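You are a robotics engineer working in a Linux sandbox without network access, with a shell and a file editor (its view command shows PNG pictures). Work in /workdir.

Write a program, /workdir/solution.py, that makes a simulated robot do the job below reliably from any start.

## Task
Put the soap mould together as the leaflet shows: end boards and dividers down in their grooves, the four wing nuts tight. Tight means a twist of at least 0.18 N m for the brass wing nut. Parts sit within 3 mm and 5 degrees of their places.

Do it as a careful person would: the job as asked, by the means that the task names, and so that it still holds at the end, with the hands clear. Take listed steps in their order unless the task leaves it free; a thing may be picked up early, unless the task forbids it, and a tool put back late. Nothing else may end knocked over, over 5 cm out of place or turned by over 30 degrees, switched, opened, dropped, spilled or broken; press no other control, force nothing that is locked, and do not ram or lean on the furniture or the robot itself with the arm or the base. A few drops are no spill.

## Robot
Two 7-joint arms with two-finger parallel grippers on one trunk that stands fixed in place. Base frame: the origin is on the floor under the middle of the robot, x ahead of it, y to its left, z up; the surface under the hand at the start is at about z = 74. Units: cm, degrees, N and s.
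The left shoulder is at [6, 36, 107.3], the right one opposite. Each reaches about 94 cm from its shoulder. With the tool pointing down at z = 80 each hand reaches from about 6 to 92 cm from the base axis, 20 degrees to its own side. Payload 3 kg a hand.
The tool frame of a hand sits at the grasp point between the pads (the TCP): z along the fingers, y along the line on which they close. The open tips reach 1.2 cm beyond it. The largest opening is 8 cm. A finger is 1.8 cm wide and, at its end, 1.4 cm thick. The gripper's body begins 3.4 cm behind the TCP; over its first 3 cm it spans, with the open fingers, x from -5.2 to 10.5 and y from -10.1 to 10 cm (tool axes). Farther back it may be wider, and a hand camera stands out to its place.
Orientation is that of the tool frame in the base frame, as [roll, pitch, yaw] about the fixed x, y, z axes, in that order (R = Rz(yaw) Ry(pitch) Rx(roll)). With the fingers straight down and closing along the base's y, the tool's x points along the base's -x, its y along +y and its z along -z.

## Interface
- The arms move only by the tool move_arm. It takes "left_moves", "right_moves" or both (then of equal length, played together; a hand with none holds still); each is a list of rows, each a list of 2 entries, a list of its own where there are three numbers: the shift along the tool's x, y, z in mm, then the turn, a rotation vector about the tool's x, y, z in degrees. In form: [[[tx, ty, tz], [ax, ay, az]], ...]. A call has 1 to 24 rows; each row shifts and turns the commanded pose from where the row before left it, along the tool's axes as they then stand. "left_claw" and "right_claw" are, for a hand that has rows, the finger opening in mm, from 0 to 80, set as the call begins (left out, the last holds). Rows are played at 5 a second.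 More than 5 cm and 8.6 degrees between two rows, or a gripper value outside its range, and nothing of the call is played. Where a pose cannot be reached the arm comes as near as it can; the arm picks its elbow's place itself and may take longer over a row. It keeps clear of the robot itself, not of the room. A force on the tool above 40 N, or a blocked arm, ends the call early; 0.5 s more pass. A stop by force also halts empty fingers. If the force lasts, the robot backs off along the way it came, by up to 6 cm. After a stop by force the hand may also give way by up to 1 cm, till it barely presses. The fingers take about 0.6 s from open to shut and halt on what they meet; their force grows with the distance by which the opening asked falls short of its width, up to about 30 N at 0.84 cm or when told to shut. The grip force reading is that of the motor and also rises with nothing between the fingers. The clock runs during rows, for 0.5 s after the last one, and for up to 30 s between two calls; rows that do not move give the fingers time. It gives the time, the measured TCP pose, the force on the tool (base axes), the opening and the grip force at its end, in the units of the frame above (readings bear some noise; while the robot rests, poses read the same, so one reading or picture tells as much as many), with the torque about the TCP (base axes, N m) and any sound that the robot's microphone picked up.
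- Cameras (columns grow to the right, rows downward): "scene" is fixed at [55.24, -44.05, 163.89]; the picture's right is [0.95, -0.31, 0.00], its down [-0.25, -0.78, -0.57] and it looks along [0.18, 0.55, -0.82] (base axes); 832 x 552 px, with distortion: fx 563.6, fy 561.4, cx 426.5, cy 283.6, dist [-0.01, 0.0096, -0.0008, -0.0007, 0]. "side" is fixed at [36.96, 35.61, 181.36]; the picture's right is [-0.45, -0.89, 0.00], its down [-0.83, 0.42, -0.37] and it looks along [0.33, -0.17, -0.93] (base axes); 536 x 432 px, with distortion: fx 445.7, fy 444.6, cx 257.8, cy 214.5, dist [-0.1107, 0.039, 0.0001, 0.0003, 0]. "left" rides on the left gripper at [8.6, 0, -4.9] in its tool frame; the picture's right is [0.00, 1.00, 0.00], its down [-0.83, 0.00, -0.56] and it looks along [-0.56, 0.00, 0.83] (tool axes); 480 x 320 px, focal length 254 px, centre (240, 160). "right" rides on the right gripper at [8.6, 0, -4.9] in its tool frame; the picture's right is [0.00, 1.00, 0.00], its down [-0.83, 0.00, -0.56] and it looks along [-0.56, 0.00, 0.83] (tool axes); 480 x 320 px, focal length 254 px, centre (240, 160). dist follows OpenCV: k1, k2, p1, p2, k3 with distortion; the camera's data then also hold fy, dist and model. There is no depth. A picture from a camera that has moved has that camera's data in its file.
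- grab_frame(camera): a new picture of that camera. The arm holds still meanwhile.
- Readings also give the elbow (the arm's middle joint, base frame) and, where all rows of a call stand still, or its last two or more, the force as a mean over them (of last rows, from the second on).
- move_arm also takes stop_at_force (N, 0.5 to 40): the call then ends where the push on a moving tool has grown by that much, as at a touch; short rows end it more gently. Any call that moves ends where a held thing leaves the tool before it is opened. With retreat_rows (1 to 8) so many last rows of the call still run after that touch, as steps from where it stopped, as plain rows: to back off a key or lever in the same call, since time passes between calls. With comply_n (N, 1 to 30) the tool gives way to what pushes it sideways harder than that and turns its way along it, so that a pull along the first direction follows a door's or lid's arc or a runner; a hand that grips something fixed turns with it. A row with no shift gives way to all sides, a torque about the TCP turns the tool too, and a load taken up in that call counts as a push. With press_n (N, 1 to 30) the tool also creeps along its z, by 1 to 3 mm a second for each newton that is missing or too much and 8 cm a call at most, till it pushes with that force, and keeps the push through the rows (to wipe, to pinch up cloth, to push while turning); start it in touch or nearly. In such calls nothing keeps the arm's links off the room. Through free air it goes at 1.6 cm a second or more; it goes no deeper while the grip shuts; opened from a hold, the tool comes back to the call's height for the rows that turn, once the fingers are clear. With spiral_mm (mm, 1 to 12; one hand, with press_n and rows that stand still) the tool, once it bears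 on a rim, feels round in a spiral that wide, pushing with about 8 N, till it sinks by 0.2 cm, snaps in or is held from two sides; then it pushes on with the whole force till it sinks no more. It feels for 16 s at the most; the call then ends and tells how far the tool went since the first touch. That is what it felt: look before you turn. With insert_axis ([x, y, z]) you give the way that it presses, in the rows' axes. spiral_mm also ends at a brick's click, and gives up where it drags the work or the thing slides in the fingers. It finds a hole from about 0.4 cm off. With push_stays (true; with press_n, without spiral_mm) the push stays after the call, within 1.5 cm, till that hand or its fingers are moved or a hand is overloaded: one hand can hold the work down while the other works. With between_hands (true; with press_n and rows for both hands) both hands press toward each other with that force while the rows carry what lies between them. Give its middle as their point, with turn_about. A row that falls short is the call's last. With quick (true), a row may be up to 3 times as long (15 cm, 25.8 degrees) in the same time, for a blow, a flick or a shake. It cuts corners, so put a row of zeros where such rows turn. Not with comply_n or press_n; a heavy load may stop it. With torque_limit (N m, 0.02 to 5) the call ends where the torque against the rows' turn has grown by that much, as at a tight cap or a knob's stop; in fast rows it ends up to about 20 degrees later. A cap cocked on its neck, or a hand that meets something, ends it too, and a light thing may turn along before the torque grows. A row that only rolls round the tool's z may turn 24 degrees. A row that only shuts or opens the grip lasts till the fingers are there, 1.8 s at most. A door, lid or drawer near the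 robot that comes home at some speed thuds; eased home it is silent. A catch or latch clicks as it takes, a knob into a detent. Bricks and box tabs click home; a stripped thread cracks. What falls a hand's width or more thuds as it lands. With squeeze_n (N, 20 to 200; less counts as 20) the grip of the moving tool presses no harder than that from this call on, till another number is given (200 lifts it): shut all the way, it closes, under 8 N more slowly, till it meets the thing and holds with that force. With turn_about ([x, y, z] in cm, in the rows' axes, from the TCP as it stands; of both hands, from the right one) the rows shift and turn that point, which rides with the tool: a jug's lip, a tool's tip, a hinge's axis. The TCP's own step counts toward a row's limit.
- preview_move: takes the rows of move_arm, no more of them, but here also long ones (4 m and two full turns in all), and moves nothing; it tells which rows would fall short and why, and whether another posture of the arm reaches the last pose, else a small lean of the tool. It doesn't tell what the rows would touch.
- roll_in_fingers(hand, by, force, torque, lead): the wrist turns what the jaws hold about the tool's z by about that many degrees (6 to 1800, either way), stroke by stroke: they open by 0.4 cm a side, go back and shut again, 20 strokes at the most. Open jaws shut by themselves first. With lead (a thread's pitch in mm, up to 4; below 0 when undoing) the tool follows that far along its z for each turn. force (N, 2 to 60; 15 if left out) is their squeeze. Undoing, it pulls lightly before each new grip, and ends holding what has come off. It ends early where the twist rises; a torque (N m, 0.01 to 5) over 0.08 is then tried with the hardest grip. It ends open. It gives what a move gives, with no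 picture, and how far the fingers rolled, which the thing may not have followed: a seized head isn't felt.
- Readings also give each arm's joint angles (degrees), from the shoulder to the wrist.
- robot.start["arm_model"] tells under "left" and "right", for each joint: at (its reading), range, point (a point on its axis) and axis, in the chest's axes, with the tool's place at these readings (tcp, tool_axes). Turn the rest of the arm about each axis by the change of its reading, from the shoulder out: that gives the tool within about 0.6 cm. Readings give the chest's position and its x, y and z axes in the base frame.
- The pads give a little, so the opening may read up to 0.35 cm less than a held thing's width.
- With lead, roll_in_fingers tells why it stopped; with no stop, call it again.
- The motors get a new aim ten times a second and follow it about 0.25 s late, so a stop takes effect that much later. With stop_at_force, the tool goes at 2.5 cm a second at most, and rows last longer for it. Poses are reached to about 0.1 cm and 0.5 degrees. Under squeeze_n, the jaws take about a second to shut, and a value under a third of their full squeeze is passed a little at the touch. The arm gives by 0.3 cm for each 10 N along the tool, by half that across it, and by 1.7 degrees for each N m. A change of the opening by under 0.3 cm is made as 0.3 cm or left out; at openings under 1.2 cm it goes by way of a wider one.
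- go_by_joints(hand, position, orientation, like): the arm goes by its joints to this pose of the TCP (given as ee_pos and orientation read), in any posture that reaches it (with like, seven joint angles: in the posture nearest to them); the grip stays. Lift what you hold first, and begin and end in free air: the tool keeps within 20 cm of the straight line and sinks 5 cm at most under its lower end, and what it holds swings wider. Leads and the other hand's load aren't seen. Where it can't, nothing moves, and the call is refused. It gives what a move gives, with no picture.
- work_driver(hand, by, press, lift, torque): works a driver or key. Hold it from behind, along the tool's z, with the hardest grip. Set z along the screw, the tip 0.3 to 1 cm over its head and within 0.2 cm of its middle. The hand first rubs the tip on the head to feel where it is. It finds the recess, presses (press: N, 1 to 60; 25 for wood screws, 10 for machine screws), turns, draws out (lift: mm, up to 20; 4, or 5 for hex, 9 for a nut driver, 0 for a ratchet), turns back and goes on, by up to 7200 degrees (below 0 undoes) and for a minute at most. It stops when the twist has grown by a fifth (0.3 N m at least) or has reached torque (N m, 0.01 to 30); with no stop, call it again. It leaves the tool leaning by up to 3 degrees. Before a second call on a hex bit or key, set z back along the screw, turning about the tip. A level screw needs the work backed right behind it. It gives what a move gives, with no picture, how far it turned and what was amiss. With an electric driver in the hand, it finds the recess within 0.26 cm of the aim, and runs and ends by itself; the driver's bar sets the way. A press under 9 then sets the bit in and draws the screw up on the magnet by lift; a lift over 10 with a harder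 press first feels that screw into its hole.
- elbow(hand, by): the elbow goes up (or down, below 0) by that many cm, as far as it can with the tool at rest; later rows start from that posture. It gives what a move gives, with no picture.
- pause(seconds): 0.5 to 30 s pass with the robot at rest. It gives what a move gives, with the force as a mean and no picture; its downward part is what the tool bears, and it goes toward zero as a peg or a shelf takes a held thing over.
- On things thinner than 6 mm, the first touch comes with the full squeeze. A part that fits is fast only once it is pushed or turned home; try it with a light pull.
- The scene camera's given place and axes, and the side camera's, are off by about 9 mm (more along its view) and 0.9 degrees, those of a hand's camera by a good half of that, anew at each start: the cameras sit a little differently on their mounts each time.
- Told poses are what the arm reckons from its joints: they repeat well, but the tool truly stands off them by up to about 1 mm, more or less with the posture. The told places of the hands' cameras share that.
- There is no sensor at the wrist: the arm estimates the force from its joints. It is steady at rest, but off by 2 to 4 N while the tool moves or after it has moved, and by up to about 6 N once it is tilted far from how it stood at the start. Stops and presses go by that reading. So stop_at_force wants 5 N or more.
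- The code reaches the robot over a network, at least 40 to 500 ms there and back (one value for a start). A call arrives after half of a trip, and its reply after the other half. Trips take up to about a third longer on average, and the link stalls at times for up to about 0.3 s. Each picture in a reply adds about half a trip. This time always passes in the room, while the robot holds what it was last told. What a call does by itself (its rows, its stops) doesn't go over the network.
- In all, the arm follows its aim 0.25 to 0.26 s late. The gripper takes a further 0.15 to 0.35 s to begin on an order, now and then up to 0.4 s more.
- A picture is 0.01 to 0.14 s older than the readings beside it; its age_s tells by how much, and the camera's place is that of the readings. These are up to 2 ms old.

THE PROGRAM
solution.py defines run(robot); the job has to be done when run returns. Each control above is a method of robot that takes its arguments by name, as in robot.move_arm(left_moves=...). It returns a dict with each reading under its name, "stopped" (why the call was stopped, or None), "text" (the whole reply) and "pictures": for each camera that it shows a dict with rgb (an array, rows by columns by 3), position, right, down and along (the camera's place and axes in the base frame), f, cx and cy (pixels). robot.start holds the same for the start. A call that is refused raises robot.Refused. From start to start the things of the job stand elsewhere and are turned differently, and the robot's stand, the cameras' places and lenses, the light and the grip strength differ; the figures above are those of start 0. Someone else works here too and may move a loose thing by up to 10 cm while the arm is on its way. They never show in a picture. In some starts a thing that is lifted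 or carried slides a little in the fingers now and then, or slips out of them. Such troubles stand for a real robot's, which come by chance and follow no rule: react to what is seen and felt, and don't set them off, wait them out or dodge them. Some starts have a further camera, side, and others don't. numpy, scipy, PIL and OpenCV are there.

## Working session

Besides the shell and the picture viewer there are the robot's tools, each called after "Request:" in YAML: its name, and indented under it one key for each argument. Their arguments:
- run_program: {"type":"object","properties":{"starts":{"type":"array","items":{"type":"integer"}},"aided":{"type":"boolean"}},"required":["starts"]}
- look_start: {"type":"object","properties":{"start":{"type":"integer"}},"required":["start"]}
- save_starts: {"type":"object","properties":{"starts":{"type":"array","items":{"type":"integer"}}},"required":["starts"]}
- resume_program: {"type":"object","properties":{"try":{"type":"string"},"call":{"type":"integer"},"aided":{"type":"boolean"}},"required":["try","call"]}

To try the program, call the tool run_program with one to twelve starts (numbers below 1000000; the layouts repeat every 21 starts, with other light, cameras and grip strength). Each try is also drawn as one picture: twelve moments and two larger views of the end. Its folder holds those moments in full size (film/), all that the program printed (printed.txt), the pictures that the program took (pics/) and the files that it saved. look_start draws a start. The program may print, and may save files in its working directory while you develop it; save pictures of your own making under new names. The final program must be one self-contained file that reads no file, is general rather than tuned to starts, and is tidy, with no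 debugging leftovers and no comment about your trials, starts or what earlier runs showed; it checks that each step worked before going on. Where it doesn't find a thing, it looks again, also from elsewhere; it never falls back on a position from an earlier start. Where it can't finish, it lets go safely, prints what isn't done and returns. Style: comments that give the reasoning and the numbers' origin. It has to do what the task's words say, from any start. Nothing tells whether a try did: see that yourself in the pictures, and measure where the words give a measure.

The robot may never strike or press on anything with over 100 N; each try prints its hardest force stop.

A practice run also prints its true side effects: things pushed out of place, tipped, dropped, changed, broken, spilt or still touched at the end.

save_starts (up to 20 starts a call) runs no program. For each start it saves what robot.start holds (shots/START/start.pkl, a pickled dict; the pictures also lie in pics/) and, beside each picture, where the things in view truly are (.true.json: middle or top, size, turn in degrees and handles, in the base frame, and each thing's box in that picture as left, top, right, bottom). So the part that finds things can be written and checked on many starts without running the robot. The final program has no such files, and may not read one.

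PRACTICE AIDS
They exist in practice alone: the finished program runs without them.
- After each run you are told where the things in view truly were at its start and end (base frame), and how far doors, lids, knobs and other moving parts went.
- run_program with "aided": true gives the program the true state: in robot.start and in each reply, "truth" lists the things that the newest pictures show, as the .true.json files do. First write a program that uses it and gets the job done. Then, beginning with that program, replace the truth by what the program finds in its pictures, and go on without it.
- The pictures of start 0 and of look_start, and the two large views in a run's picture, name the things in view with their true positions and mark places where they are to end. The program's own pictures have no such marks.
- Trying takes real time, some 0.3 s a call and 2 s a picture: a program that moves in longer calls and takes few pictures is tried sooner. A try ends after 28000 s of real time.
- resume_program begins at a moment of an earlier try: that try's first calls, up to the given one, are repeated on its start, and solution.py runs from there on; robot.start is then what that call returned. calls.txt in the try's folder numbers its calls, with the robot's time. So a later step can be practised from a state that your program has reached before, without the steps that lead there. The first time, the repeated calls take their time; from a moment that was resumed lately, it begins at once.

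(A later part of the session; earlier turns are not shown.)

```bash
cd /workdir && cat src/i_job.py
```

```text
# ---------------------------------------------------------------- the job
# x, y, z, yaw and tilt of the views. They differ in place, height and yaw, as the calibration needs.
SURVEY = {
    'left': [(60, 14, 108, 0, 8), (64, 36, 110, 0, 8), (60, 58, 108, 0, 8), (70, 50, 104, -90, 15),
             (68, 34, 102, -160, 20), (66, 26, 92, -160, 10), (66, 26, 92, -45, 0), (68, 24, 92, 70, 0),
             (68, 24, 103, 70, 10)],
    'right': [(62, -38, 108, 0, 8), (62, -14, 108, 0, 8), (68, -30, 104, 90, 15), (68, -14, 102, 170, 20),
              (66, -10, 92, 170, 10), (66, -10, 92, 60, 0), (68, -14, 92, -55, 0), (68, -16, 103, -55, 10)],
}
TILTS = (0, 5, -5, 10, -10, 15, 20, 25, 30, 35, 40)


def top_grips(shape):
    """Grips on the top of a standing part, the least leaning first."""
    # An end board is held high so that the fingers' links pass the divider next to it.
    depth, yaw, width, play = {SIDE: (0.7, 0, SIDE_SIZE[1], 0.6), END: (0.2, 90, END_SIZE[0], 0.35),
                               DIVIDER: (0.6, 90, DIVIDER_SIZE[0], 0.6), NUT: (0.25, 90, NUT_SPAN, 0.5)}[shape]
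    return [Grip(Pose([0, 0, shape.high[2] - depth], down(yaw + flip, tilt)), width, play)
            for tilt in TILTS for flip in (0, 180)]


# A lying nut is stood up by turning it about its wing tips. So near the table the hand can lean from
# 34 degrees toward its camera to 56 away from it. That leaves 24 of the nut's 114 degrees, and
# from up to 35 it tips onto its face by itself.
NUT_PICK_TILT, NUT_PLACE_TILT = -34.0, 56.0


def lying_grip(nut, yaw, tilt):
    """A grip on a nut that lies like this: across its wing tips at yaw 90 or 270, else on its middle."""
    if yaw % 180 == 90:
        return Grip(nut.inverse() @ skimming(nut(WING_TIP), nut.yaw + yaw, tilt), NUT_SPAN, 0.5)
    # The pads may land on the wings or pass between them, so the width is not known.
    return Grip(nut.inverse() @ skimming(nut([0, 0, 1.0]), nut.yaw + yaw, tilt), 2.0, 1.3 if yaw % 180 else 0.85, spread=1.9)


class Job(Hands):
    def __init__(self, robot):
        super().__init__(robot)
        self.tight = set()

    def survey(self):
        views = []
        for arm in self.arms[::-1]:
            self.use(arm)
            own = []
            for x, y, z, yaw, tilt in SURVEY[arm.name]:
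                arm.travel(Pose([x, y, z], down(yaw, tilt)), claw=8.0)
                own.append(arm.look())
            if not arm.camera.seated and arm.camera.calibrate(own) < 100:
                raise Failed(f'the {arm.name} camera could not be calibrated')
            views += own
        self.bench.find_all(views)
        self.tight &= set(self.bench.seated(NUT))

    def finish(self):
        """Looks and works in turn till a look finds nothing left to do."""
        idle, best = 0, None
        while idle < 5:
            try:
                self.survey()
                if not self.left_to_do():
                    break
                self.work()
            except Failed as reason:
                print(f'Looking again: {reason}.')
                self.let_go()
            done = len(self.bench.mould()) + len(self.tight)
            idle, best = (0, done) if best is None or done > best else (idle + 1, best)
        for arm in self.arms:
            arm.park()
        print('Not done: ' + ', '.join(self.left_to_do()) + '.' if self.left_to_do() else 'The mould is together.')

    def left_to_do(self):
        counts = [(PARTS[shape] - len(self.bench.seated(shape)), f'{shape.name}(s) not in place') for shape in (SIDE, END, DIVIDER)]
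        return [f'{count} {what}' for count, what in counts + [(4 - len(self.tight), 'wing nut(s) not tight')] if count]

    def work(self):
        """The leaflet's steps in their order."""
        self.mount_sides()
        self.insert_boards(END)
        self.insert_boards(DIVIDER)
        self.fit_nuts()

    def need(self, shape):
        loose = self.bench.loose(shape)
        if not loose:
            raise Failed(f'a {shape.name} was not found')
        return loose

    # ------------------------------------------------------------ the base
    def bring_base_near(self, shape):
        """Slides the base till the hands reach the places for these parts.

        The sides stand on the left, the boards on the right, and the nuts lie mostly on the left.
        """
        bench = self.bench
        sides = [(self.left, side_seat(k).p) for k in (0, 1)]
        boards = [(self.right, board_seat(k).p) for k in (0, 5)]
        studs = [(self.left, stud) for stud in STUDS]
        task = {SIDE: sides + boards, NUT: studs}.get(shape, boards)
        for _ in range(9):
            route = BaseRoute(bench, self.arms)
            # The first side makes a firm handle to steer by, so its seat alone has to be reached.
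            handles = [Grip(side_seat(k) @ grip.pose, grip.width, 0.4)
                       for k in bench.seated(SIDE) for grip in top_grips(SIDE)[:2]]
            if not handles:
                task = [max(sides, key=lambda pair: spare_reach(bench.state, [pair]))]
            if spare_reach(bench.state, task) > (0.0 if handles else 1.0):
                return
            arm, grip, states = handles and route.steered([task, studs], handles) or self.plan_drag(route, task)
            if not self.clear_way(states) and not self.slide(arm, bench.mould(), grip, [standing(*s) for s in states]):
                self.find_mould(arm)
        raise Failed('the base could not be brought within reach')

    def plan_drag(self, route, task):
        relief, sides = Relief(self.bench, [self.bench.base]), self.bench.seated(SIDE)
        for stud, states in route.dragged(task):
            grips = [Grip(Pose(stud - 0.6 * UP, down(yaw, tilt)), 2 * STUD_RADIUS, 0.7)
                     for tilt in (0, 15, 30) for yaw in range(0, 360, 30) if int(stud[1] > 0) not in sides]
            for grip, arm in itertools.product(grips, self.arms):
                if self.can_come_down(arm, relief, [standing(*state) @ grip.pose for state in states[::4]], grip.opening).all():
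                    return arm, grip, states
        raise Failed('no hand can move the base')

    def clear_way(self, states):
        """Puts aside a nut that the base would run into or end beside; False if no hand can take such a nut."""
        for nut in self.bench.loose(NUT):
            distances = base_distance(states, nut.middle)
            if (distances.min() < 3.0 or distances[-1] < 6.0) and self.move_nut(nut, states):
                return True
        return False

    def find_mould(self, arm):
        """Looks for the mould from higher up, with or without a load in the hand."""
        views, middle = [], self.bench.base.pose.p
        for swing in (-40, 0, 40):
            bearing = heading(middle - arm.kinematics.shoulder)
            # From 16 cm short of it the camera has the mould in the middle of its picture.
            place = np.clip(middle + turn([0, 0, bearing + swing]) @ [-4, 0, 0], [self.bench.front + 7, -40, 0], [70, 40, 0])
            arm.travel(Pose(place + 97 * UP, turn([0, 0, bearing + swing - arm.aim.tool_yaw]) @ arm.aim.R))
            views.append(arm.look())
        self.bench.follow_mould(views, arm.name)

    def over_mould(self, arm, seat):
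        """Carries the load to a pose in the base's frame, following the mould if someone has moved it."""
        for _ in range(3):
            goal = self.bench.base.pose @ seat @ arm.load.pose.inverse()
            if not arm.kinematics.reaches([goal])[0]:
                raise Failed('the mould is out of reach')
            arm.travel(goal)
            if self.sees(arm, self.bench.mould()):
                return
            self.find_mould(arm)
        raise Failed('the mould keeps moving')

    # ------------------------------------------------------------ sides and boards
    def mount_sides(self):
        bench = self.bench
        while free := sorted({0, 1} - set(bench.seated(SIDE))):
            self.bring_base_near(SIDE)
            loose = self.need(SIDE)
            plans = {(side, k): self.choose(side, top_grips(SIDE), [bench.base.pose @ side_seat(k)], self.arms)
                     for side in loose for k in free}

            def lean(pair):
                return np.linalg.norm(plans[pair][1].pose.tool_lean) if plans[pair] else 99
            # Which side goes where decides how far the hand has to lean.
            pairs = min((list(zip(loose, seats)) for seats in itertools.permutations(free)),
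                        key=lambda pairs: sum(map(lean, pairs)))
            side, k = min(pairs, key=lambda pair: (lean(pair), self.left.kinematics.radius(bench.base.pose(side_seat(pair[1]).p))))
            if not plans[side, k]:
                self.fetch_side(side)
                continue
            arm, grip, _ = plans[side, k]
            self.take(arm, side, grip)
            self.insert(arm, k, side_seat(k), STUD_TOP - FLOOR, lambda view: bench.base.pose @ side_seat(k))

    def fetch_side(self, side):
        """Slides a side nearer by one end, where no hand can lift it by its middle."""
        bench, arm = self.bench, self.left
        relief, rim = Relief(bench, [side]), side.pose(SIDE.points)
        shifts = np.insert(np.r_[circle(0, 0, 10.0), circle(0, 0, 5.0)], 2, 0, axis=1)
        grips = [Grip(grip.pose.shifted([x, 0, 0]), grip.width) for grip in top_grips(SIDE) for x in (0, 6, -6, 11, -11)]
        for shift in sorted(shifts, key=lambda shift: arm.kinematics.radius(side.pose.p + shift))[:9]:
            way = np.linspace(0, 1, 11)[:, None] * shift
            swept = rim + way[2:, None]
            if relief.at(relief.room, swept).min() > 0.3 and bench.inside(swept[-1]).min() > 0:
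                for grip in grips:
                    if self.can_come_down(arm, relief, [side.pose.shifted(by) @ grip.pose for by in way[::5]], grip.opening).all():
                        if not self.slide(arm, [side], grip, [side.pose.shifted(by) for by in way]):
                            raise Failed('the side did not follow the hand')
                        return
        raise Failed('no hand can bring the side to its place')

    def insert_boards(self, shape):
        bench = self.bench
        while free := [k for k in range(6) if BOARDS[k] is shape and k not in bench.seated(shape)]:
            self.bring_base_near(shape)
            seats = [(k, board_seat(k) @ way) for k in free for way in (Pose(), HALF_TURN)]
            goals = [bench.base.pose @ seat for _, seat in seats]
            plans = [(self.choose(board, top_grips(shape), goals, self.arms[::-1]), board) for board in self.need(shape)]
            if not any(plan for plan, _ in plans):
                self.fetch(plans[0][1])
                continue
            # The board that needs most lean has the first choice of grooves.
            (arm, grip, goal), board = max((p for p in plans if p[0]), key=lambda p: np.linalg.norm(p[0][1].pose.tool_lean))
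            k, seat = seats[goals.index(goal)]
            self.take(arm, board, grip)
            self.insert(arm, k, seat, SIDE_SIZE[2], lambda view: self.between_grooves(arm, view, k) @ Pose(R=seat.R))

    def fetch(self, thing):
        raise Failed(f'no hand can bring the {thing.shape.name} to its place')

    def between_grooves(self, arm, view, k):
        """Where a board belongs, from its two grooves as they stand: the sides have play on the studs."""
        ends = []
        for seat, side in sorted(self.bench.seated(SIDE).items()):
            fit([side], [view], self.bench.scene(arm.name), (0.05, 0.05, 0.0, 0.0, 0.0, 0.15), (0.2, 0.15))
            ends.append(side.pose([GROOVE_X[k] * (1, -1)[seat], 0, 0]))
        return Pose(np.mean(ends, 0), turn([0, 0, heading(ends[1] - ends[0]) - 90]))

    def insert(self, arm, k, seat, depth, place):
        """Slides the load down its studs or grooves, which are `depth` long."""
        bench, thing = self.bench, arm.load
        self.over_mould(arm, seat.raised(depth + 2.2))

        def over_seat(view):
            self.relook(arm, bench.mould(), view=view)
            return place(view).raised(depth + 0.3)
        # The holes and grooves take it from 1.5 mm off; if it catches, it is felt in with a wobble.
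        for wobble in (0.0, 0.2, 0.3, 0.2, 0.35):
            self.line_up(arm, over_seat)
            top = arm.aim
            if self.enter(arm, wobble):
                bottom = arm.aim.at_height(top.p[2] - depth - 0.45)
                arm.move(bottom, step=0.4, settle=1, stop_at_force=10)
                if arm.pose.gap(bottom)[0] < 0.8:
                    break
            arm.move(top.raised(0.4), step=0.4)
        else:
            raise Failed(f'the {thing.shape.name} did not go in')
        self.release(arm)
        # Let go of, it slides the rest of the way by its weight.
        thing.pose = place(arm.look())
        self.relook(arm, [thing], SEATED)
        # One picture tells the height to 3 mm only; the last survey measures it from all sides.
        if not bench.sits(thing, k, 0.6):
            raise Failed(f'the {thing.shape.name} is not right down')
        thing.seat = k

    def enter(self, arm, wobble):
        """Lowers the load from 3 mm over its studs or grooves to 6 mm below that; True if both its ends followed."""
        shape, top = arm.load.shape, arm.aim
        ends = np.array([shape.low, shape.high]) * [1, 1, 0]
        before = (arm.pose @ arm.load.pose)(ends)
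        # If it catches, the arm gives: 3 mm too far make 6 N. The ends circle and swing at different paces.
        poses = line(top, top.raised(-0.4), 0.15)
        for t in np.linspace(0, 1, 24) if wobble else ():
            size = wobble * min(1, 5 * t, 10 * (1 - t))
            swing = np.degrees(size / shape.high.max()) * np.sin(2 * np.pi * 2.2 * t)
            shift = turn([0, 0, 360 * 3.2 * t]) @ [size, 0, -0.4 - 0.25 * t]
            poses.append(Pose(top.p + shift, turn([0, 0, swing]) @ top.R))
        arm.play(poses + line(poses[-1], top.raised(-0.9), 0.15) + [top.raised(-0.9)])
        view = arm.look()
        self.check_load(arm, view)
        sunk = (before - (view.tool @ arm.load.pose)(ends))[:, 2]
        print('    sunk', sunk)
        return sunk.min() > 0.58

    # ------------------------------------------------------------ nuts
    def spots(self, thing, arm, route=None):
        """Bare places on the table that this arm reaches with ease, off the base's route; the best first."""
        bench = self.bench
        xy = bench.fine.xy[::10, ::10].reshape(-1, 2)
        relief, radius = Relief(bench, [thing]), arm.kinematics.radius(xy)
        route = np.array([bench.state]) if route is None else route
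        distance = base_distance(route[:, None], xy).min(0)
        able = (relief.at(relief.room, xy) > 5) & (bench.inside(xy) > 7) & (radius > 52) & (radius < 75) & (distance > 6)
        # The hand's body reaches 11 cm to either side, so nearer to the mould it may have no room.
        return xy[able][np.argsort(np.maximum(distance, 120 - 9 * distance)[able])]

    def move_nut(self, nut, route=None):
        """Takes a nut one step nearer to standing where the left hand can take it; False if no hand can."""
        bench, relief = self.bench, Relief(self.bench, [nut])
        places = list(itertools.product(self.spots(nut, self.left, route)[:150], range(0, 360, 30)))
        if nut.pose.lean < 20:
            arm = self.carry(nut, top_grips(NUT), [standing(*xy, yaw) for xy, yaw in places])
        else:
            # Only pads that face the wing tips can stand it up.
            turning = lying_grip(nut.pose, 90, NUT_PICK_TILT)
            tilt = min(NUT_PLACE_TILT, NUT_PICK_TILT + nut.pose.lean - 10)
            stood = resting(NUT, np.zeros(2), down(0, tilt) @ turning.pose.R.T)
            stood = stood.raised(max(0.1, TABLE + 0.05 - (stood @ turning.pose)(BODY)[:, 2].min()))
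            arm = self.carry(nut, [turning], [Pose.flat(*xy, 0, yaw) @ stood for xy, yaw in places])
        if not arm and nut.pose.lean > 20 and places:
            # So it is first laid where that grip can be had.
            goals = [Pose.flat(*xy, nut.middle[2], yaw) @ nut.pose.shifted(-nut.middle) for xy, yaw in places]
            able = self.can_come_down(self.left, relief, [goal @ turning.pose for goal in goals], turning.opening + 0.8)
            grips = [lying_grip(nut.pose, yaw + flip, tilt) for yaw in (90, 0, 20, -20, 45, -45, 70, -70)
                     for tilt in (0, 10, -10, 20, -20, 30, 40, 48) for flip in (0, 180)]
            arm = self.carry(nut, grips, list(itertools.compress(goals, able)))
        if arm:
            bench.things.remove(nut)
            bench.find_nuts([arm.look()])
        return bool(arm)

    def fit_nuts(self):
        bench, arm = self.bench, self.left
        for _ in range(24):
            free = [k for k in range(4) if k not in self.tight]
            if not free:
                return
            self.bring_base_near(NUT)
            if begun := [k for k in free if k in bench.seated(NUT)]:
                self.screw_down(arm, begun[0])
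                continue
            nuts = sorted(self.need(NUT), key=lambda nut: nut.pose.lean)
            ready = [(nut, grip) for nut in nuts if nut.pose.lean < 20 for grip in top_grips(NUT)[:2]
                     if self.can_come_down(arm, Relief(bench, [nut]), [nut.pose @ grip.pose], grip.opening)[0]]
            if ready:
                self.take(arm, *ready[0])
                self.start_thread(arm, free[0])
            elif not any(self.move_nut(nut) for nut in nuts):
                raise Failed('no hand can take a wing nut')
        raise Failed('the wing nuts are not all on')

    def start_thread(self, arm, k):
        """Sets the held nut on its stud and turns it, pressing lightly, till the thread has it."""
        bench, nut = self.bench, arm.load

        def over_stud(height):
            stud = bench.base.pose(STUDS[k])
            return Pose.flat(*stud + height * UP, arm.first_yaw(stud) + (Pose(R=down(0)) @ nut.pose).yaw)

        def seen_over_stud(view):
            self.relook(arm, bench.mould(), view=view)
            return over_stud(0.3)
        for _ in range(3):
            self.over_mould(arm, bench.base.pose.inverse() @ over_stud(2.5))
            self.line_up(arm, seen_over_stud)
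            # The arm gives, so 3.5 mm too far press with about 7 N.
            arm.move(arm.aim.raised(-0.65), step=0.15, settle=1)
            before = arm.look().tool.p[2]
            arm.screw(bench.base.pose(STUDS[k]), 300, sink=300 / 360 * PITCH)
            tool = arm.look().tool
            print('    sank', before - tool.p[2])
            # Five sixths of a turn draw it down by 1 mm.
            if before - tool.p[2] > 0.06:
                arm.move(arm.aim.at_height(tool.p[2]))
                self.release(arm)
                self.relook(arm, [nut], SEATED)
                if not bench.sits(nut, k):
                    raise Failed('the wing nut did not stay on its stud')
                nut.seat = k
                return
        raise Failed('the wing nut did not take the thread')

    def screw_down(self, arm, k):
        """Turns a nut half a turn at a time till it is tight.

        The pads close on its body, so that their edges bear on the wings: held by its
        wing tips it slides out at about 0.35 N m.
        """
        bench = self.bench
        nut = bench.seated(NUT)[k]

        def grip():
            first = arm.first_yaw(nut.pose.p)
            return Pose([*nut.pose.p[:2], RIM + 1.5], down(first - (first - nut.pose.yaw) % 180))
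        self.use(arm).travel(grip().raised(6), claw=NUT_SPAN + 1.2)
        self.relook(arm, bench.mould())
        self.relook(arm, [nut], SEATED)
        arm.travel(grip().raised(3))
        self.lower(arm, grip())
        arm.hold, twist = Grip(Pose(), NUT_SPAN), 0.0
        # The stud stands 7 mm over the rim, which makes 11 half turns.
        for _ in range(15):
            if not 0.2 < arm.grip(0, rows=5) < 1.9:
                raise Failed('the fingers missed the wing nut')
            slack = arm.torque[2]
            # While the hand turns, the reading wavers by 0.3 N m.
            free = arm.screw(arm.aim.p, min(180, arm.turn_left()), torque_limit=0.42)
            # A stop lets go of the twist. It is built up again, 0.1 N m a step, to a
            # safe margin over the 0.18 asked for; at 0.9 the mould would turn on the table.
            for _ in range(0 if free else 8):
                if arm.torque[2] - slack > 0.45 or arm.turn_left() < 0:
                    break
                arm.screw(arm.aim.p, 6)
            # What the reading loses as the fingers open is the twist that the nut bore.
            twist = arm.torque[2]
            arm.grip(NUT_SPAN + 1.2)
            twist -= arm.torque[2]
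            print('    twist', twist, free)
            if not free and twist > 0.3:
                break
            # Under load the wings lag 15 degrees behind the pads.
            arm.roll(-15 * (not free) - 180 * (arm.turn_left() < 110))
        arm.hold = None
        arm.move(arm.aim.raised(7), step=2.0)
        nut.pose = Pose.flat(*nut.pose.p[:2], RIM, arm.aim.tool_yaw + 15)
        self.relook(arm, [nut], (0.2, 0.2, 0.3, 0.5, 0.5, 15.0))
        if twist <= 0.3 or nut.pose.p[2] > RIM + 0.3:
            raise Failed('the wing nut did not come tight')
        self.tight.add(k)


def run(robot):
    job = Job(robot)
    job.finish()
```

```bash
cd /workdir && cat src/c_view.py src/d_shapes.py src/e_find.py
```

```text
# ---------------------------------------------------------------- pictures
MATERIALS = ('beech top', 'board top', 'brass', 'filled')


class Camera:
    """What differs from start to start in a hand camera: its seat and its colour cast."""

    def __init__(self):
        self.offset, self.seated = Pose(), False
        self.white = np.ones(3, np.float32)

    def calibrate(self, views):
        """Finds the seat at which the table's grain lines up between the views.

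        Returns the number of patches that then agree to a pixel.
        """
        # Most of what the views show is the grey table.
        colour = np.median(np.concatenate([v.rgb[v.over_table()] for v in views]), 0)
        self.white = (colour / colour.mean()).astype(np.float32)
        origins, axes = np.array([v.told.p for v in views]), np.array([v.told.R for v in views])
        x = np.zeros(6)
        # The seat is off by up to 1.5 cm, so two views differ by up to 3 cm at first.
        for reach, scales in ((3.0, (8.0, 3.0, 1.0)), (0.5, (1.0, 0.5)), (0.4, (0.5,))):
            index, rays = self.matches(views, reach)
            if len(index) < 30:
                return 0

            def misfit(x):
                origin = origins[index] + axes[index] @ x[:3]
                ray = np.einsum('nkij,nkj->nki', axes[index], rays @ turn(x[3:]).T)
                depth = (TABLE - origin[..., 2]) / ray[..., 2]
                hit = origin + depth[..., None] * ray
                return (hit[:, 0, :2] - hit[:, 1, :2]) * views[0].f / depth.mean(1, keepdims=True)

            for scale in np.repeat(scales, 3):
                weight = 1 / (1 + (misfit(x) ** 2).sum(1, keepdims=True) / scale ** 2)
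                x = least_squares(lambda x: (weight * misfit(x)).ravel(), x, max_nfev=3).x
            self.offset = Pose(x[:3], turn(x[3:]))
        self.seated = True
        for view in views:
            del view.clear
        return int((np.linalg.norm(misfit(x), axis=1) < 1.0).sum())

    @staticmethod
    def matches(views, reach, cell=0.125, patch=40):
        """Pairs of views and the two rays on which they see one patch of bare table."""
        grid = Grid(cell)
        grains = []
        for view in views:
            bare = cv2.erode(np.float32(is_grey(view.colours) & view.clear), np.ones((7, 7)))
            grey = np.log(view.colours.mean(2) + 0.06) * bare
            fine, coarse = (cv2.GaussianBlur(grey, (0, 0), s) / (cv2.GaussianBlur(bare, (0, 0), s) + 1e-4)
                            for s in (0.8, 5.0))
            grain = np.dstack([np.clip(fine - coarse, -0.05, 0.05) * bare, bare])
            grains.append(view.sample(grain, grid.points(TABLE)))
        pad = int(reach / cell)
        index, rays = [], []
        for row in range(pad, grid.shape[0] - patch - pad, patch):
            for column in range(pad, grid.shape[1] - patch - pad, patch):
                inner = np.s_[row:row + patch, column:column + patch]
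                outer = np.s_[row - pad:row + patch + pad, column - pad:column + patch + pad]
                middle = grid.point(np.array([row, column]) + (patch - 1) / 2, TABLE)
                seeing = [k for k, grain in enumerate(grains) if grain[inner][..., 1].mean() > 0.7]
                for i, j in itertools.combinations(seeing, 2):
                    score = cv2.matchTemplate(grains[j][outer][..., 0], grains[i][inner][..., 0],
                                              cv2.TM_CCOEFF_NORMED)
                    peak = np.array(np.unravel_index(score.argmax(), score.shape))
                    if score.max() < 0.2 or peak.min() == 0 or peak.max() == 2 * pad:
                        continue
                    r, c = peak
                    shift = peak - pad + [vertex(*score[r - 1:r + 2, c]), vertex(*score[r, c - 1:c + 2])]
                    places = middle, middle + np.append(cell * shift, 0)
                    index.append((i, j))
                    rays.append([views[k].rays(views[k].project(p)) for k, p in zip((i, j), places)])
        return np.array(index), np.array(rays)


def is_grey(colours):
    red, _, blue = np.moveaxis(cv2.GaussianBlur(colours, (0, 0), 1.5), -1, 0)
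    return (np.abs(red - blue) < 0.06 * (red + blue)) & (red > 0.3 * np.median(red))


def ramp(values, zero, one):
    return np.clip((values - zero) / (one - zero), 0, 1)


def vertex(before, at, after):
    """Where the parabola through three samples peaks, from the middle one."""
    return 0.5 * (after - before) / np.maximum(2 * at - before - after, 1e-9)


class Grid:
    """Cells over the table; rows run along x and columns along y."""

    LOW, HIGH = np.array([46.0, -62.0]), np.array([112.0, 88.0])

    def __init__(self, cell):
        self.cell = cell
        self.shape = tuple(((self.HIGH - self.LOW) / cell).astype(int))
        self.xy = self.LOW + cell * np.moveaxis(np.indices(self.shape, np.float32), 0, -1)

    def point(self, index, z):
        return np.append(self.LOW + self.cell * np.asarray(index), z)

    def cells(self, points):
        return np.clip(np.round((points[..., :2] - self.LOW) / self.cell), 0, np.array(self.shape) - 1).astype(np.int32)

    def points(self, z):
        return np.dstack([self.xy, np.full(self.shape, z)])


def finger_solids(opening):
    """Corner points, in the tool frame, of each finger's pad and of its link."""
    pad = [(0.0, 1.25), (1.4, 1.25), (0.0, -0.75), (1.55, -0.75)]
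    link = [(0.8, -0.6), (1.6, -0.6), (1.9, -3.5), (3.6, -3.5)]
    return [np.array([[x, side * (opening / 2 + y), z] for x in (-0.95, 0.95) for y, z in outline])
            for side in (1, -1) for outline in (pad, link)]


class View:
    def __init__(self, picture, camera, opening):
        self.rgb, self.camera, self.opening = picture['rgb'], camera, opening
        u, _, vt = np.linalg.svd(np.array([picture['right'], picture['down'], picture['along']]).T)
        self.told = Pose(picture['position'], u @ vt)
        self.tool = self.told @ MOUNT.inverse()
        self.f = picture['f']
        # OpenCV counts from the middle of the first pixel.
        self.centre = np.array([picture['cx'], picture['cy']]) - 0.5
        self.size = np.array(self.rgb.shape[1::-1])

    @property
    def pose(self):
        return self.told @ self.camera.offset

    def rays(self, pixels):
        return np.concatenate([(pixels - self.centre) / self.f, np.ones(pixels.shape[:-1] + (1,))], -1)

    def on_plane(self, rays, z):
        pose = self.pose
        rays = rays @ pose.R.T
        return pose.p + rays * ((z - pose.p[2]) / np.minimum(rays[..., 2:], -1e-3))

    def project(self, points):
        local = self.pose.inverse()(points)
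        return self.centre + self.f * local[..., :2] / np.maximum(local[..., 2:], 0.5)

    def sample(self, image, points):
        """The image's values at a 2D array of places; zero outside the picture."""
        return cv2.remap(image, self.project(points).astype(np.float32), None, cv2.INTER_LINEAR)

    @cached_property
    def colours(self):
        """White-balanced, with the bare table at 1 whatever the exposure."""
        colours = self.rgb / self.camera.white
        table = colours[is_grey(colours) & self.over_table()]
        # The exposure puts the table at 100 to 180; 130 stands in where little of it shows.
        return colours / np.float32(np.median(table) if len(table) > 3000 else 130)

    @cached_property
    def materials(self):
        """For each pixel, how surely it shows each of MATERIALS; and last, whether it is clear."""
        colours = cv2.GaussianBlur(self.colours, (0, 0), 0.7)
        red, green, blue = np.moveaxis(colours, -1, 0)
        # The limits lie between the ranges measured on the parts: yellow is 0 on the table,
        # 0.06 to 0.18 on walnut, 0.2 to 0.28 on beech and over 0.3 on brass.
        light, yellow, warm = colours.mean(2), (green - blue) / (red + 0.1), (red - green) / (red + 0.1)
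        beech_top = ramp(light, 0.85, 1.05) * ramp(yellow, 0.1, 0.16) * ramp(yellow, 0.38, 0.32)
        board_top = np.maximum(beech_top, ramp(light, 1.15, 1.5))
        brass = ramp(yellow, 0.17, 0.31)
        filled = np.maximum(ramp(warm, 0.05, 0.12), ramp(light, 1.25, 1.45))
        return np.dstack([beech_top, board_top, brass, filled, np.ones_like(red)]) * self.clear[..., None]

    def over_table(self):
        """The pixels that point at the middle of the table, in front of the leaflet."""
        pixels = np.stack(np.meshgrid(*map(np.arange, self.size)), -1)
        x, y, _ = np.moveaxis(self.on_plane(self.rays(pixels), TABLE), -1, 0)
        return self.clear & (x > 62) & (x < 93) & (y > -48) & (y < 62)

    @cached_property
    def clear(self):
        """The pixels that the fingers leave free."""
        mask = np.ones(self.rgb.shape[:2], np.uint8)
        for corners in finger_solids(self.opening):
            outline = cv2.convexHull(np.round(self.project(self.tool(corners))).astype(np.int32))
            cv2.fillConvexPoly(mask, outline, 0)
        # Until the camera's seat is known, the fingers may stand 30 pixels off.
        return cv2.erode(mask, np.ones((5, 5) if self.camera.seated else (61, 61))) > 0


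# ---------------------------------------------------------------- models of the parts
# A look is [red, green, blue, is brass], of a top face and of a flank: medians over
# white-balanced pictures, with the table at 1. Steel mirrors too much to have one.
TABLE_LOOK = np.array([1.0, 1.0, 1.0, 0.0])
BEECH = ([1.65, 1.26, 0.86, 0], [0.83, 0.59, 0.36, 0])
WALNUT = ([0.65, 0.44, 0.34, 0], [0.28, 0.18, 0.13, 0])
WHITE = ([1.95, 1.84, 1.77, 0], [0.81, 0.75, 0.71, 0])
HOLE = ([0.26, 0.15, 0.05, 0],) * 2
BRASS = ([0.94, 0.63, 0.19, 1],) * 2
STEEL = ([np.nan] * 4,) * 2


def rectangle(x0, x1, y0, y1):
    return np.array([[x0, y0], [x1, y0], [x1, y1], [x0, y1]])


def circle(x, y, radius, corners=12):
    angle = np.arange(corners) * 2 * np.pi / corners
    return np.c_[x + radius * np.cos(angle), y + radius * np.sin(angle)]


def prism(outline, low, high, axis=2, upper=None):
    """The two rings of corners of an outline that is drawn out along an axis."""
    upper = outline if upper is None else upper
    return np.array([np.insert(np.array(ring, float), axis, level, 1) for ring, level in ((outline, low), (upper, high))])


def box(size):
    return prism(rectangle(-size[0] / 2, size[0] / 2, -size[1] / 2, size[1] / 2), 0, size[2])


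class Shape:
    """Convex solids with their looks, and points along the edges that a picture may show."""

    def __init__(self, name, solids, outlines, spacing=0.3):
        self.name = name
        self.corners = [rings.reshape(-1, 3) for rings, _ in solids]
        self.planes = [np.unique(ConvexHull(c).equations.round(6), axis=0) for c in self.corners]
        self.looks = [np.array(look, float) for _, look in solids]
        every = np.concatenate(self.corners)
        self.low, self.high = every.min(0), every.max(0)
        points, tangents = [], []
        for lower, upper in outlines:
            starts = np.concatenate([lower, upper, lower])
            ends = np.concatenate([np.roll(lower, 1, 0), np.roll(upper, 1, 0), upper])
            for a, b in zip(starts, ends):
                length = np.linalg.norm(b - a)
                # Long edges get fewer points a cm, so that the short ones count too.
                count = int(np.ceil(np.sqrt(length * 0.5) / spacing)) if length > 0.1 else 0
                points += [a + (b - a) * (k + 1) / (count + 1) for k in range(count)]
                tangents += [(b - a) / length] * count
        self.points, self.tangents = np.array(points), np.array(tangents)


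def base_shape():
    studs = [(prism(circle(x, y, STUD_RADIUS, 8), 0, STUD_HEIGHT), STEEL)
             for x in (-STUD_X, STUD_X) for y in (-STUD_Y, STUD_Y)]
    # It stands on 2 mm feet, and its bevelled edges show 1 mm inside its faces.
    slab = box(BASE_SIZE)
    slab[:, :, 2] = [[0.3], [BASE_SIZE[2] - 0.1]]
    return Shape('base', [(slab, WALNUT)] + studs, [slab], 0.15)


def side_shape():
    """Grooves on its +y face."""
    length, width, height = SIDE_SIZE
    face, back = width / 2, width / 2 - GROOVE_DEPTH
    walls = [x + s * w / 2 for x, w in zip(GROOVE_X, GROOVE_WIDTH) for s in (-1, 1)]
    lands = np.reshape([-length / 2] + walls + [length / 2], (-1, 2))
    outline = [(length / 2, -face), (-length / 2, -face)]
    for x0, x1 in lands:
        outline += [(x0, back), (x0, face), (x1, face), (x1, back)]
    del outline[2], outline[-1]
    solids = [rectangle(-length / 2, length / 2, -face, back)] + [rectangle(*x, back - 0.01, face) for x in lands]
    holes = [prism(circle(x, 0, HOLE_RADIUS), height - 0.01, height + 0.002) for x in (-STUD_X, STUD_X)]
    return Shape('side', [(prism(s, 0, height), BEECH) for s in solids] + [(hole, HOLE) for hole in holes],
                 [prism(outline, 0, height)] + holes)


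def divider_shape():
    thickness, width, height = DIVIDER_SIZE
    half, tab, top = width / 2, TAB_WIDTH / 2, height + TAB_HEIGHT
    outline = [(-half, 0), (half, 0), (half, height), (tab, height), (tab, top), (-tab, top), (-tab, height), (-half, height)]
    slabs = [prism(o, -thickness / 2, thickness / 2, 0)
             for o in (rectangle(-half, half, 0, height), rectangle(-tab, tab, height - 0.01, top), outline)]
    return Shape('divider', [(slab, WHITE) for slab in slabs[:2]], slabs[2:], 0.15)


def nut_shape():
    wing = np.array([(0.7, 0.25), (1.4, 0.65), (1.9, 1.4), (1.75, 1.9), (1.4, 2.05), (1.0, 1.9), (0.62, 1.0)])
    solids = [prism(circle(0, 0, 0.8, 16), 0, 1.0, upper=circle(0, 0, 0.63, 16))]
    solids += [prism(wing * [side, 1], -0.17, 0.17, 1) for side in (1, -1)]
    return Shape('wing nut', [(solid, BRASS) for solid in solids], solids, 0.2)


BASE, SIDE, DIVIDER, NUT = base_shape(), side_shape(), divider_shape(), nut_shape()
END = Shape('end board', [(box(END_SIZE), BEECH)], [box(END_SIZE)], 0.15)
BLOCK = Shape('slotted block', [(box(BLOCK_SIZE), WALNUT)], [box(BLOCK_SIZE)], 0.15)
BOARDS = (END, DIVIDER, DIVIDER, DIVIDER, DIVIDER, END)


def lying_nut(x, y, yaw, rest=NUT_RESTS[0]):
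    """A nut on its side; x, y is under its middle."""
    lean, roll, height = rest
    R = turn([0, 0, yaw]) @ turn([lean, 0, 0]) @ turn([0, 0, roll])
    return Pose(np.array([x, y, TABLE + height]) - R @ [0, 0, 1.05], R)


class Thing:
    """A part and where it is: in the base frame, or in the tool frame of the hand that holds it."""

    def __init__(self, shape, pose):
        self.shape, self.pose = shape, pose
        self.holder = None  # the name of the hand that holds it
        self.seat = None  # the number of its place in the mould, once it is there
        self.racked = False  # whether it stands in a slot of the block

    def seen_from(self, view):
        return view.tool @ self.pose if self.holder else self.pose

    def solids(self):
        return [self.pose(corners) for corners in self.shape.corners]

    @property
    def middle(self):
        return self.pose((self.shape.low + self.shape.high) / 2)


def place_together(things, pose):
    """Gives the first thing this pose; the others keep their places on it."""
    change = pose @ things[0].pose.inverse()
    for thing in things:
        thing.pose = change @ thing.pose


def cast(origin, rays, placed):
    """How far each ray gets among the (shape, pose) pairs, and the look of what it meets."""
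    depth = np.where(rays[:, 2] < -1e-3, (TABLE - origin[2]) / np.minimum(rays[:, 2], -1e-3), 1e3)
    look = np.tile(TABLE_LOOK, (len(rays), 1))
    for shape, pose in placed:
        start, local = pose.inverse()(origin), rays @ pose.R + 1e-9
        slabs = (np.array([shape.low, shape.high])[:, None] - start) / local
        near = np.flatnonzero(slabs.min(0).max(1) < slabs.max(0).min(1))
        for planes, looks in zip(shape.planes, shape.looks) if len(near) else ():
            slope = local[near] @ planes[:, :3].T
            at = -(planes[:, :3] @ start + planes[:, 3]) / slope
            entries = np.where(slope < 0, at, -np.inf)
            entry = entries.max(1)
            hit = (entry > 0) & (entry < np.where(slope > 0, at, np.inf).min(1)) & (entry < depth[near])
            flank = planes[entries[hit].argmax(1), :3] @ pose.R[2] < 0.7
            depth[near[hit]], look[near[hit]] = entry[hit], looks[flank.astype(int)]
    return depth, look


# ---------------------------------------------------------------- finding the parts
def evidence(views, material, z, grid, hidden_by=()):
    """From -1 to 1 for each cell: do the views show that material there, at height z?"""
    points, channel = grid.points(z), MATERIALS.index(material)
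    total = 0
    for view in views:
        image = np.ascontiguousarray(view.materials[..., [channel, -1]])
        for thing in hidden_by:
            for corners in thing.shape.corners:
                pixels = view.project(thing.seen_from(view)(corners))
                cv2.fillConvexPoly(image, cv2.convexHull(np.round(pixels).astype(np.int32)), (0, 0))
        total = total + view.sample(image, points)
    return np.float32((2 * total[..., 0] - total[..., 1]) / (total[..., 1] + 0.1))


def coverage(views, material, points):
    """The share of these points at which the views show that material."""
    total = sum(view.sample(view.materials[..., [MATERIALS.index(material), -1]], points[None]).sum((0, 1))
                for view in views)
    return total[0] / (total[1] + 0.1)


def candidates(solids, place, seen, grid, band, yaws, count):
    """The best places on a map for the outline of some solids, as (score, pose); scores go up to 1.

    The material should fill the outline and be missing from a band around it.
    """
    corners = np.concatenate(solids)
    radius = int((np.linalg.norm(place(0, 0, 0)(corners)[:, :2], axis=1).max() + band) / grid.cell) + 2
    best, best_yaw = np.full(grid.shape, -np.inf), np.zeros(grid.shape)
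    for yaw in yaws:
        fine = np.zeros((4 * (2 * radius + 1),) * 2, np.uint8)
        for solid in solids:
            cells = 4 * (place(0, 0, yaw)(solid)[:, 1::-1] / grid.cell + radius + 0.5) - 0.5
            cv2.fillConvexPoly(fine, cv2.convexHull(np.round(cells).astype(np.int32)), 1)
        away = cv2.distanceTransform(1 - fine, cv2.DIST_L2, 3) * grid.cell / 4
        around = np.float32((away > 0.25 * band) & (away < band))
        kernel = cv2.resize(np.float32(0.6 * fine / fine.sum() - 0.4 * around / around.sum()),
                            (2 * radius + 1,) * 2, interpolation=cv2.INTER_AREA) * 16
        score = cv2.filter2D(seen, -1, kernel, borderType=cv2.BORDER_CONSTANT)
        best_yaw[score > best] = yaw
        best = np.maximum(best, score)
    found = []
    for _ in range(count):
        index = np.unravel_index(best.argmax(), grid.shape)
        pose = place(*grid.xy[index], best_yaw[index])
        found.append((best[index], pose))
        # The next place has to lie clear of this one.
        local = pose.inverse()(grid.points(pose(corners)[:, 2].mean()))
        best[np.linalg.norm(local - np.clip(local, corners.min(0), corners.max(0)), axis=-1) < band] = -np.inf
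    return found


def edge_offsets(view, thing, scene, reach):
    """Where the picture shows the model's edges, within `reach` cm of where they are expected.

    Returns the edge points that should show, their offsets in pixels (nan if none
    was found) and how each offset grows as its point shifts in the base frame.
    """
    camera, pose = view.pose, thing.seen_from(view)
    points = pose(thing.shape.points)
    pixels, depth = view.project(points), camera.inverse()(points)[:, 2]
    along = view.project(points + 0.01 * thing.shape.tangents @ pose.R.T) - pixels
    column, row = np.clip(np.round(pixels).astype(int), 0, view.size - 1).T
    index = np.flatnonzero((depth > 3) & (pixels > 3).all(1) & (pixels < view.size - 4).all(1)
                           & view.clear[row, column] & (np.linalg.norm(along, axis=1) * depth > 0.002 * view.f))
    pixels, depth, along = pixels[index], depth[index], unit(along[index])
    across = along[:, ::-1] * [-1, 1]

    # An edge counts if nothing hides it and the models promise a clean step in colour across it.
    beside = view.rays(pixels + np.array([-1.5, -0.2, 0.2, 1.5])[:, None, None] * across) @ camera.R.T
    met, looks = cast(camera.p, beside.reshape(-1, 3), [(t.shape, t.seen_from(view)) for t in scene])
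    met, looks = met.reshape(4, -1)[1:3] - depth, looks.reshape(4, -1, 4)
    step, wide = looks[2] - looks[1], looks[3] - looks[0]
    size, cue = np.linalg.norm(step[:, :3], axis=1), unit(step[:, :3])
    # Brass is dull or dazzling by turns; its cue is the yellow beyond that of the background.
    brass = np.abs(step[:, 3]) > 0.5
    red, green, blue, _ = np.where(step[:, 3:] > 0, looks[1], looks[2]).T
    cue[brass] = (step[:, 3:] * np.c_[(blue - green) / red, np.ones_like(red), -np.ones_like(red)])[brass]
    size[brass] = 0.25
    # The hand's shadow changes the looks of what it holds, so there any step will do.
    shaded = bool(thing.holder) and thing.shape is not NUT
    useful = ((met.max(0) > -0.15) & (met.min(0) > -0.6) & (met.min(0) < 0.6)
              & (brass | (size > (0.15 if shaded else 0.6))) & (np.linalg.norm(step - wide, axis=1) < 0.5 * size))
    index, pixels, depth, along, across, size, cue = (
        a[useful] for a in (index, pixels, depth, along, across, size, cue))
    if not len(index):
        return index, np.zeros(0), np.zeros((0, 3))

    span = np.clip(reach * view.f / depth, 2.5, 30)
    shifts = np.arange(-int(2 * span.max()) - 6, int(2 * span.max()) + 7) / 2
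    line = pixels[:, None] + shifts[:, None] * across[:, None]
    profile = sum(cv2.remap(view.colours, np.float32(line + k * along[:, None]), None, cv2.INTER_CUBIC,
                            borderMode=cv2.BORDER_REPLICATE) for k in (-1, 0, 1)) / 3
    slope = 2 * ndimage.gaussian_filter1d(profile, 1.8, axis=1, order=1)
    slope = np.linalg.norm(slope, axis=2) if shaded else np.einsum('nkc,nc->nk', slope, cue)
    # Blur spreads a step over 3 to 5 pixels; a slope of a third of that still counts.
    is_peak = (slope == ndimage.maximum_filter1d(slope, 3, axis=1)) & (slope > (0.025 if shaded else 0.08 * size[:, None]))
    merit = is_peak * slope * np.clip(1 - (shifts / span[:, None]) ** 2, 0, 1)
    rows, peak = np.arange(len(index)), np.clip(merit.argmax(1), 1, len(shifts) - 2)
    offsets = shifts[peak] + vertex(*(slope[rows, peak + k] for k in (-1, 0, 1))) / 2
    offsets[merit.max(1) <= 0] = np.nan
    sight = view.rays(pixels)[:, :2]
    growth = np.c_[across, -(across * sight).sum(1)] * (view.f / depth)[:, None]
    return index, offsets, growth @ camera.R.T


# How far a thing may be off in x, y, z and about these axes, in the frame that its pose is given in.
STANDING = (1.0, 1.0, 0.05, 0.0, 0.0, 6.0)
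SEATED = (0.2, 0.2, 0.3, 0.5, 0.5, 3.0)
IN_SLOT = (0.5, 0.5, 0.05, 0.5, 0.5, 2.0)
SEARCHING, TRACKING = (1.5, 0.8, 0.4, 0.2), (0.5, 0.25, 0.15)


def fit(things, views, scene, freedom=STANDING, reaches=TRACKING):
    """Moves the things, as one, till their edges meet those in the views.

    Returns the share of the expected edge points that are then met.
    """
    first = things[0]
    scene = [t for t in scene if t not in things] + things
    scale = np.r_[freedom[:3], np.radians(freedom[3:])]
    moved, share = np.zeros(6), 0.0
    for reach in reaches:
        # A held thing pivots between the pads.
        pivot = np.zeros(3) if first.holder else first.middle
        rows, offsets = [], []
        for view, thing in itertools.product(views, things):
            index, offset, growth = edge_offsets(view, thing, scene, reach)
            growth = growth @ view.tool.R if first.holder else growth
            rows.append(np.c_[growth, np.cross(thing.pose(thing.shape.points[index]) - pivot, growth)])
            offsets.append(offset)
        rows, offsets = np.concatenate(rows), np.concatenate(offsets)
        found = np.isfinite(offsets)
        if found.sum() < 8:
            return 0.0
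        J, offsets, step = rows[found] * scale, offsets[found], np.zeros(6)
        for tolerance in np.geomspace(max(1.0, np.median(np.abs(offsets)) * 2), 0.7, 6):
            weight = 1 / (1 + ((offsets - J @ step) / tolerance) ** 2)
            step = np.linalg.solve(J.T @ (weight[:, None] * J) + np.eye(6), J.T @ (weight * offsets) - moved)
        moved += step
        R = turn(np.degrees((step * scale)[3:]))
        for thing in things:
            thing.pose = Pose(pivot + (step * scale)[:3] - R @ pivot, R) @ thing.pose
        # An edge is met within a pixel and a half, or within a mm where that is more.
        slack = np.maximum(1.5, 0.1 * np.linalg.norm(rows[found, :3], axis=1))
        share = (np.abs(offsets - J @ step) < slack).sum() / max(len(found), 20)
    return share
```

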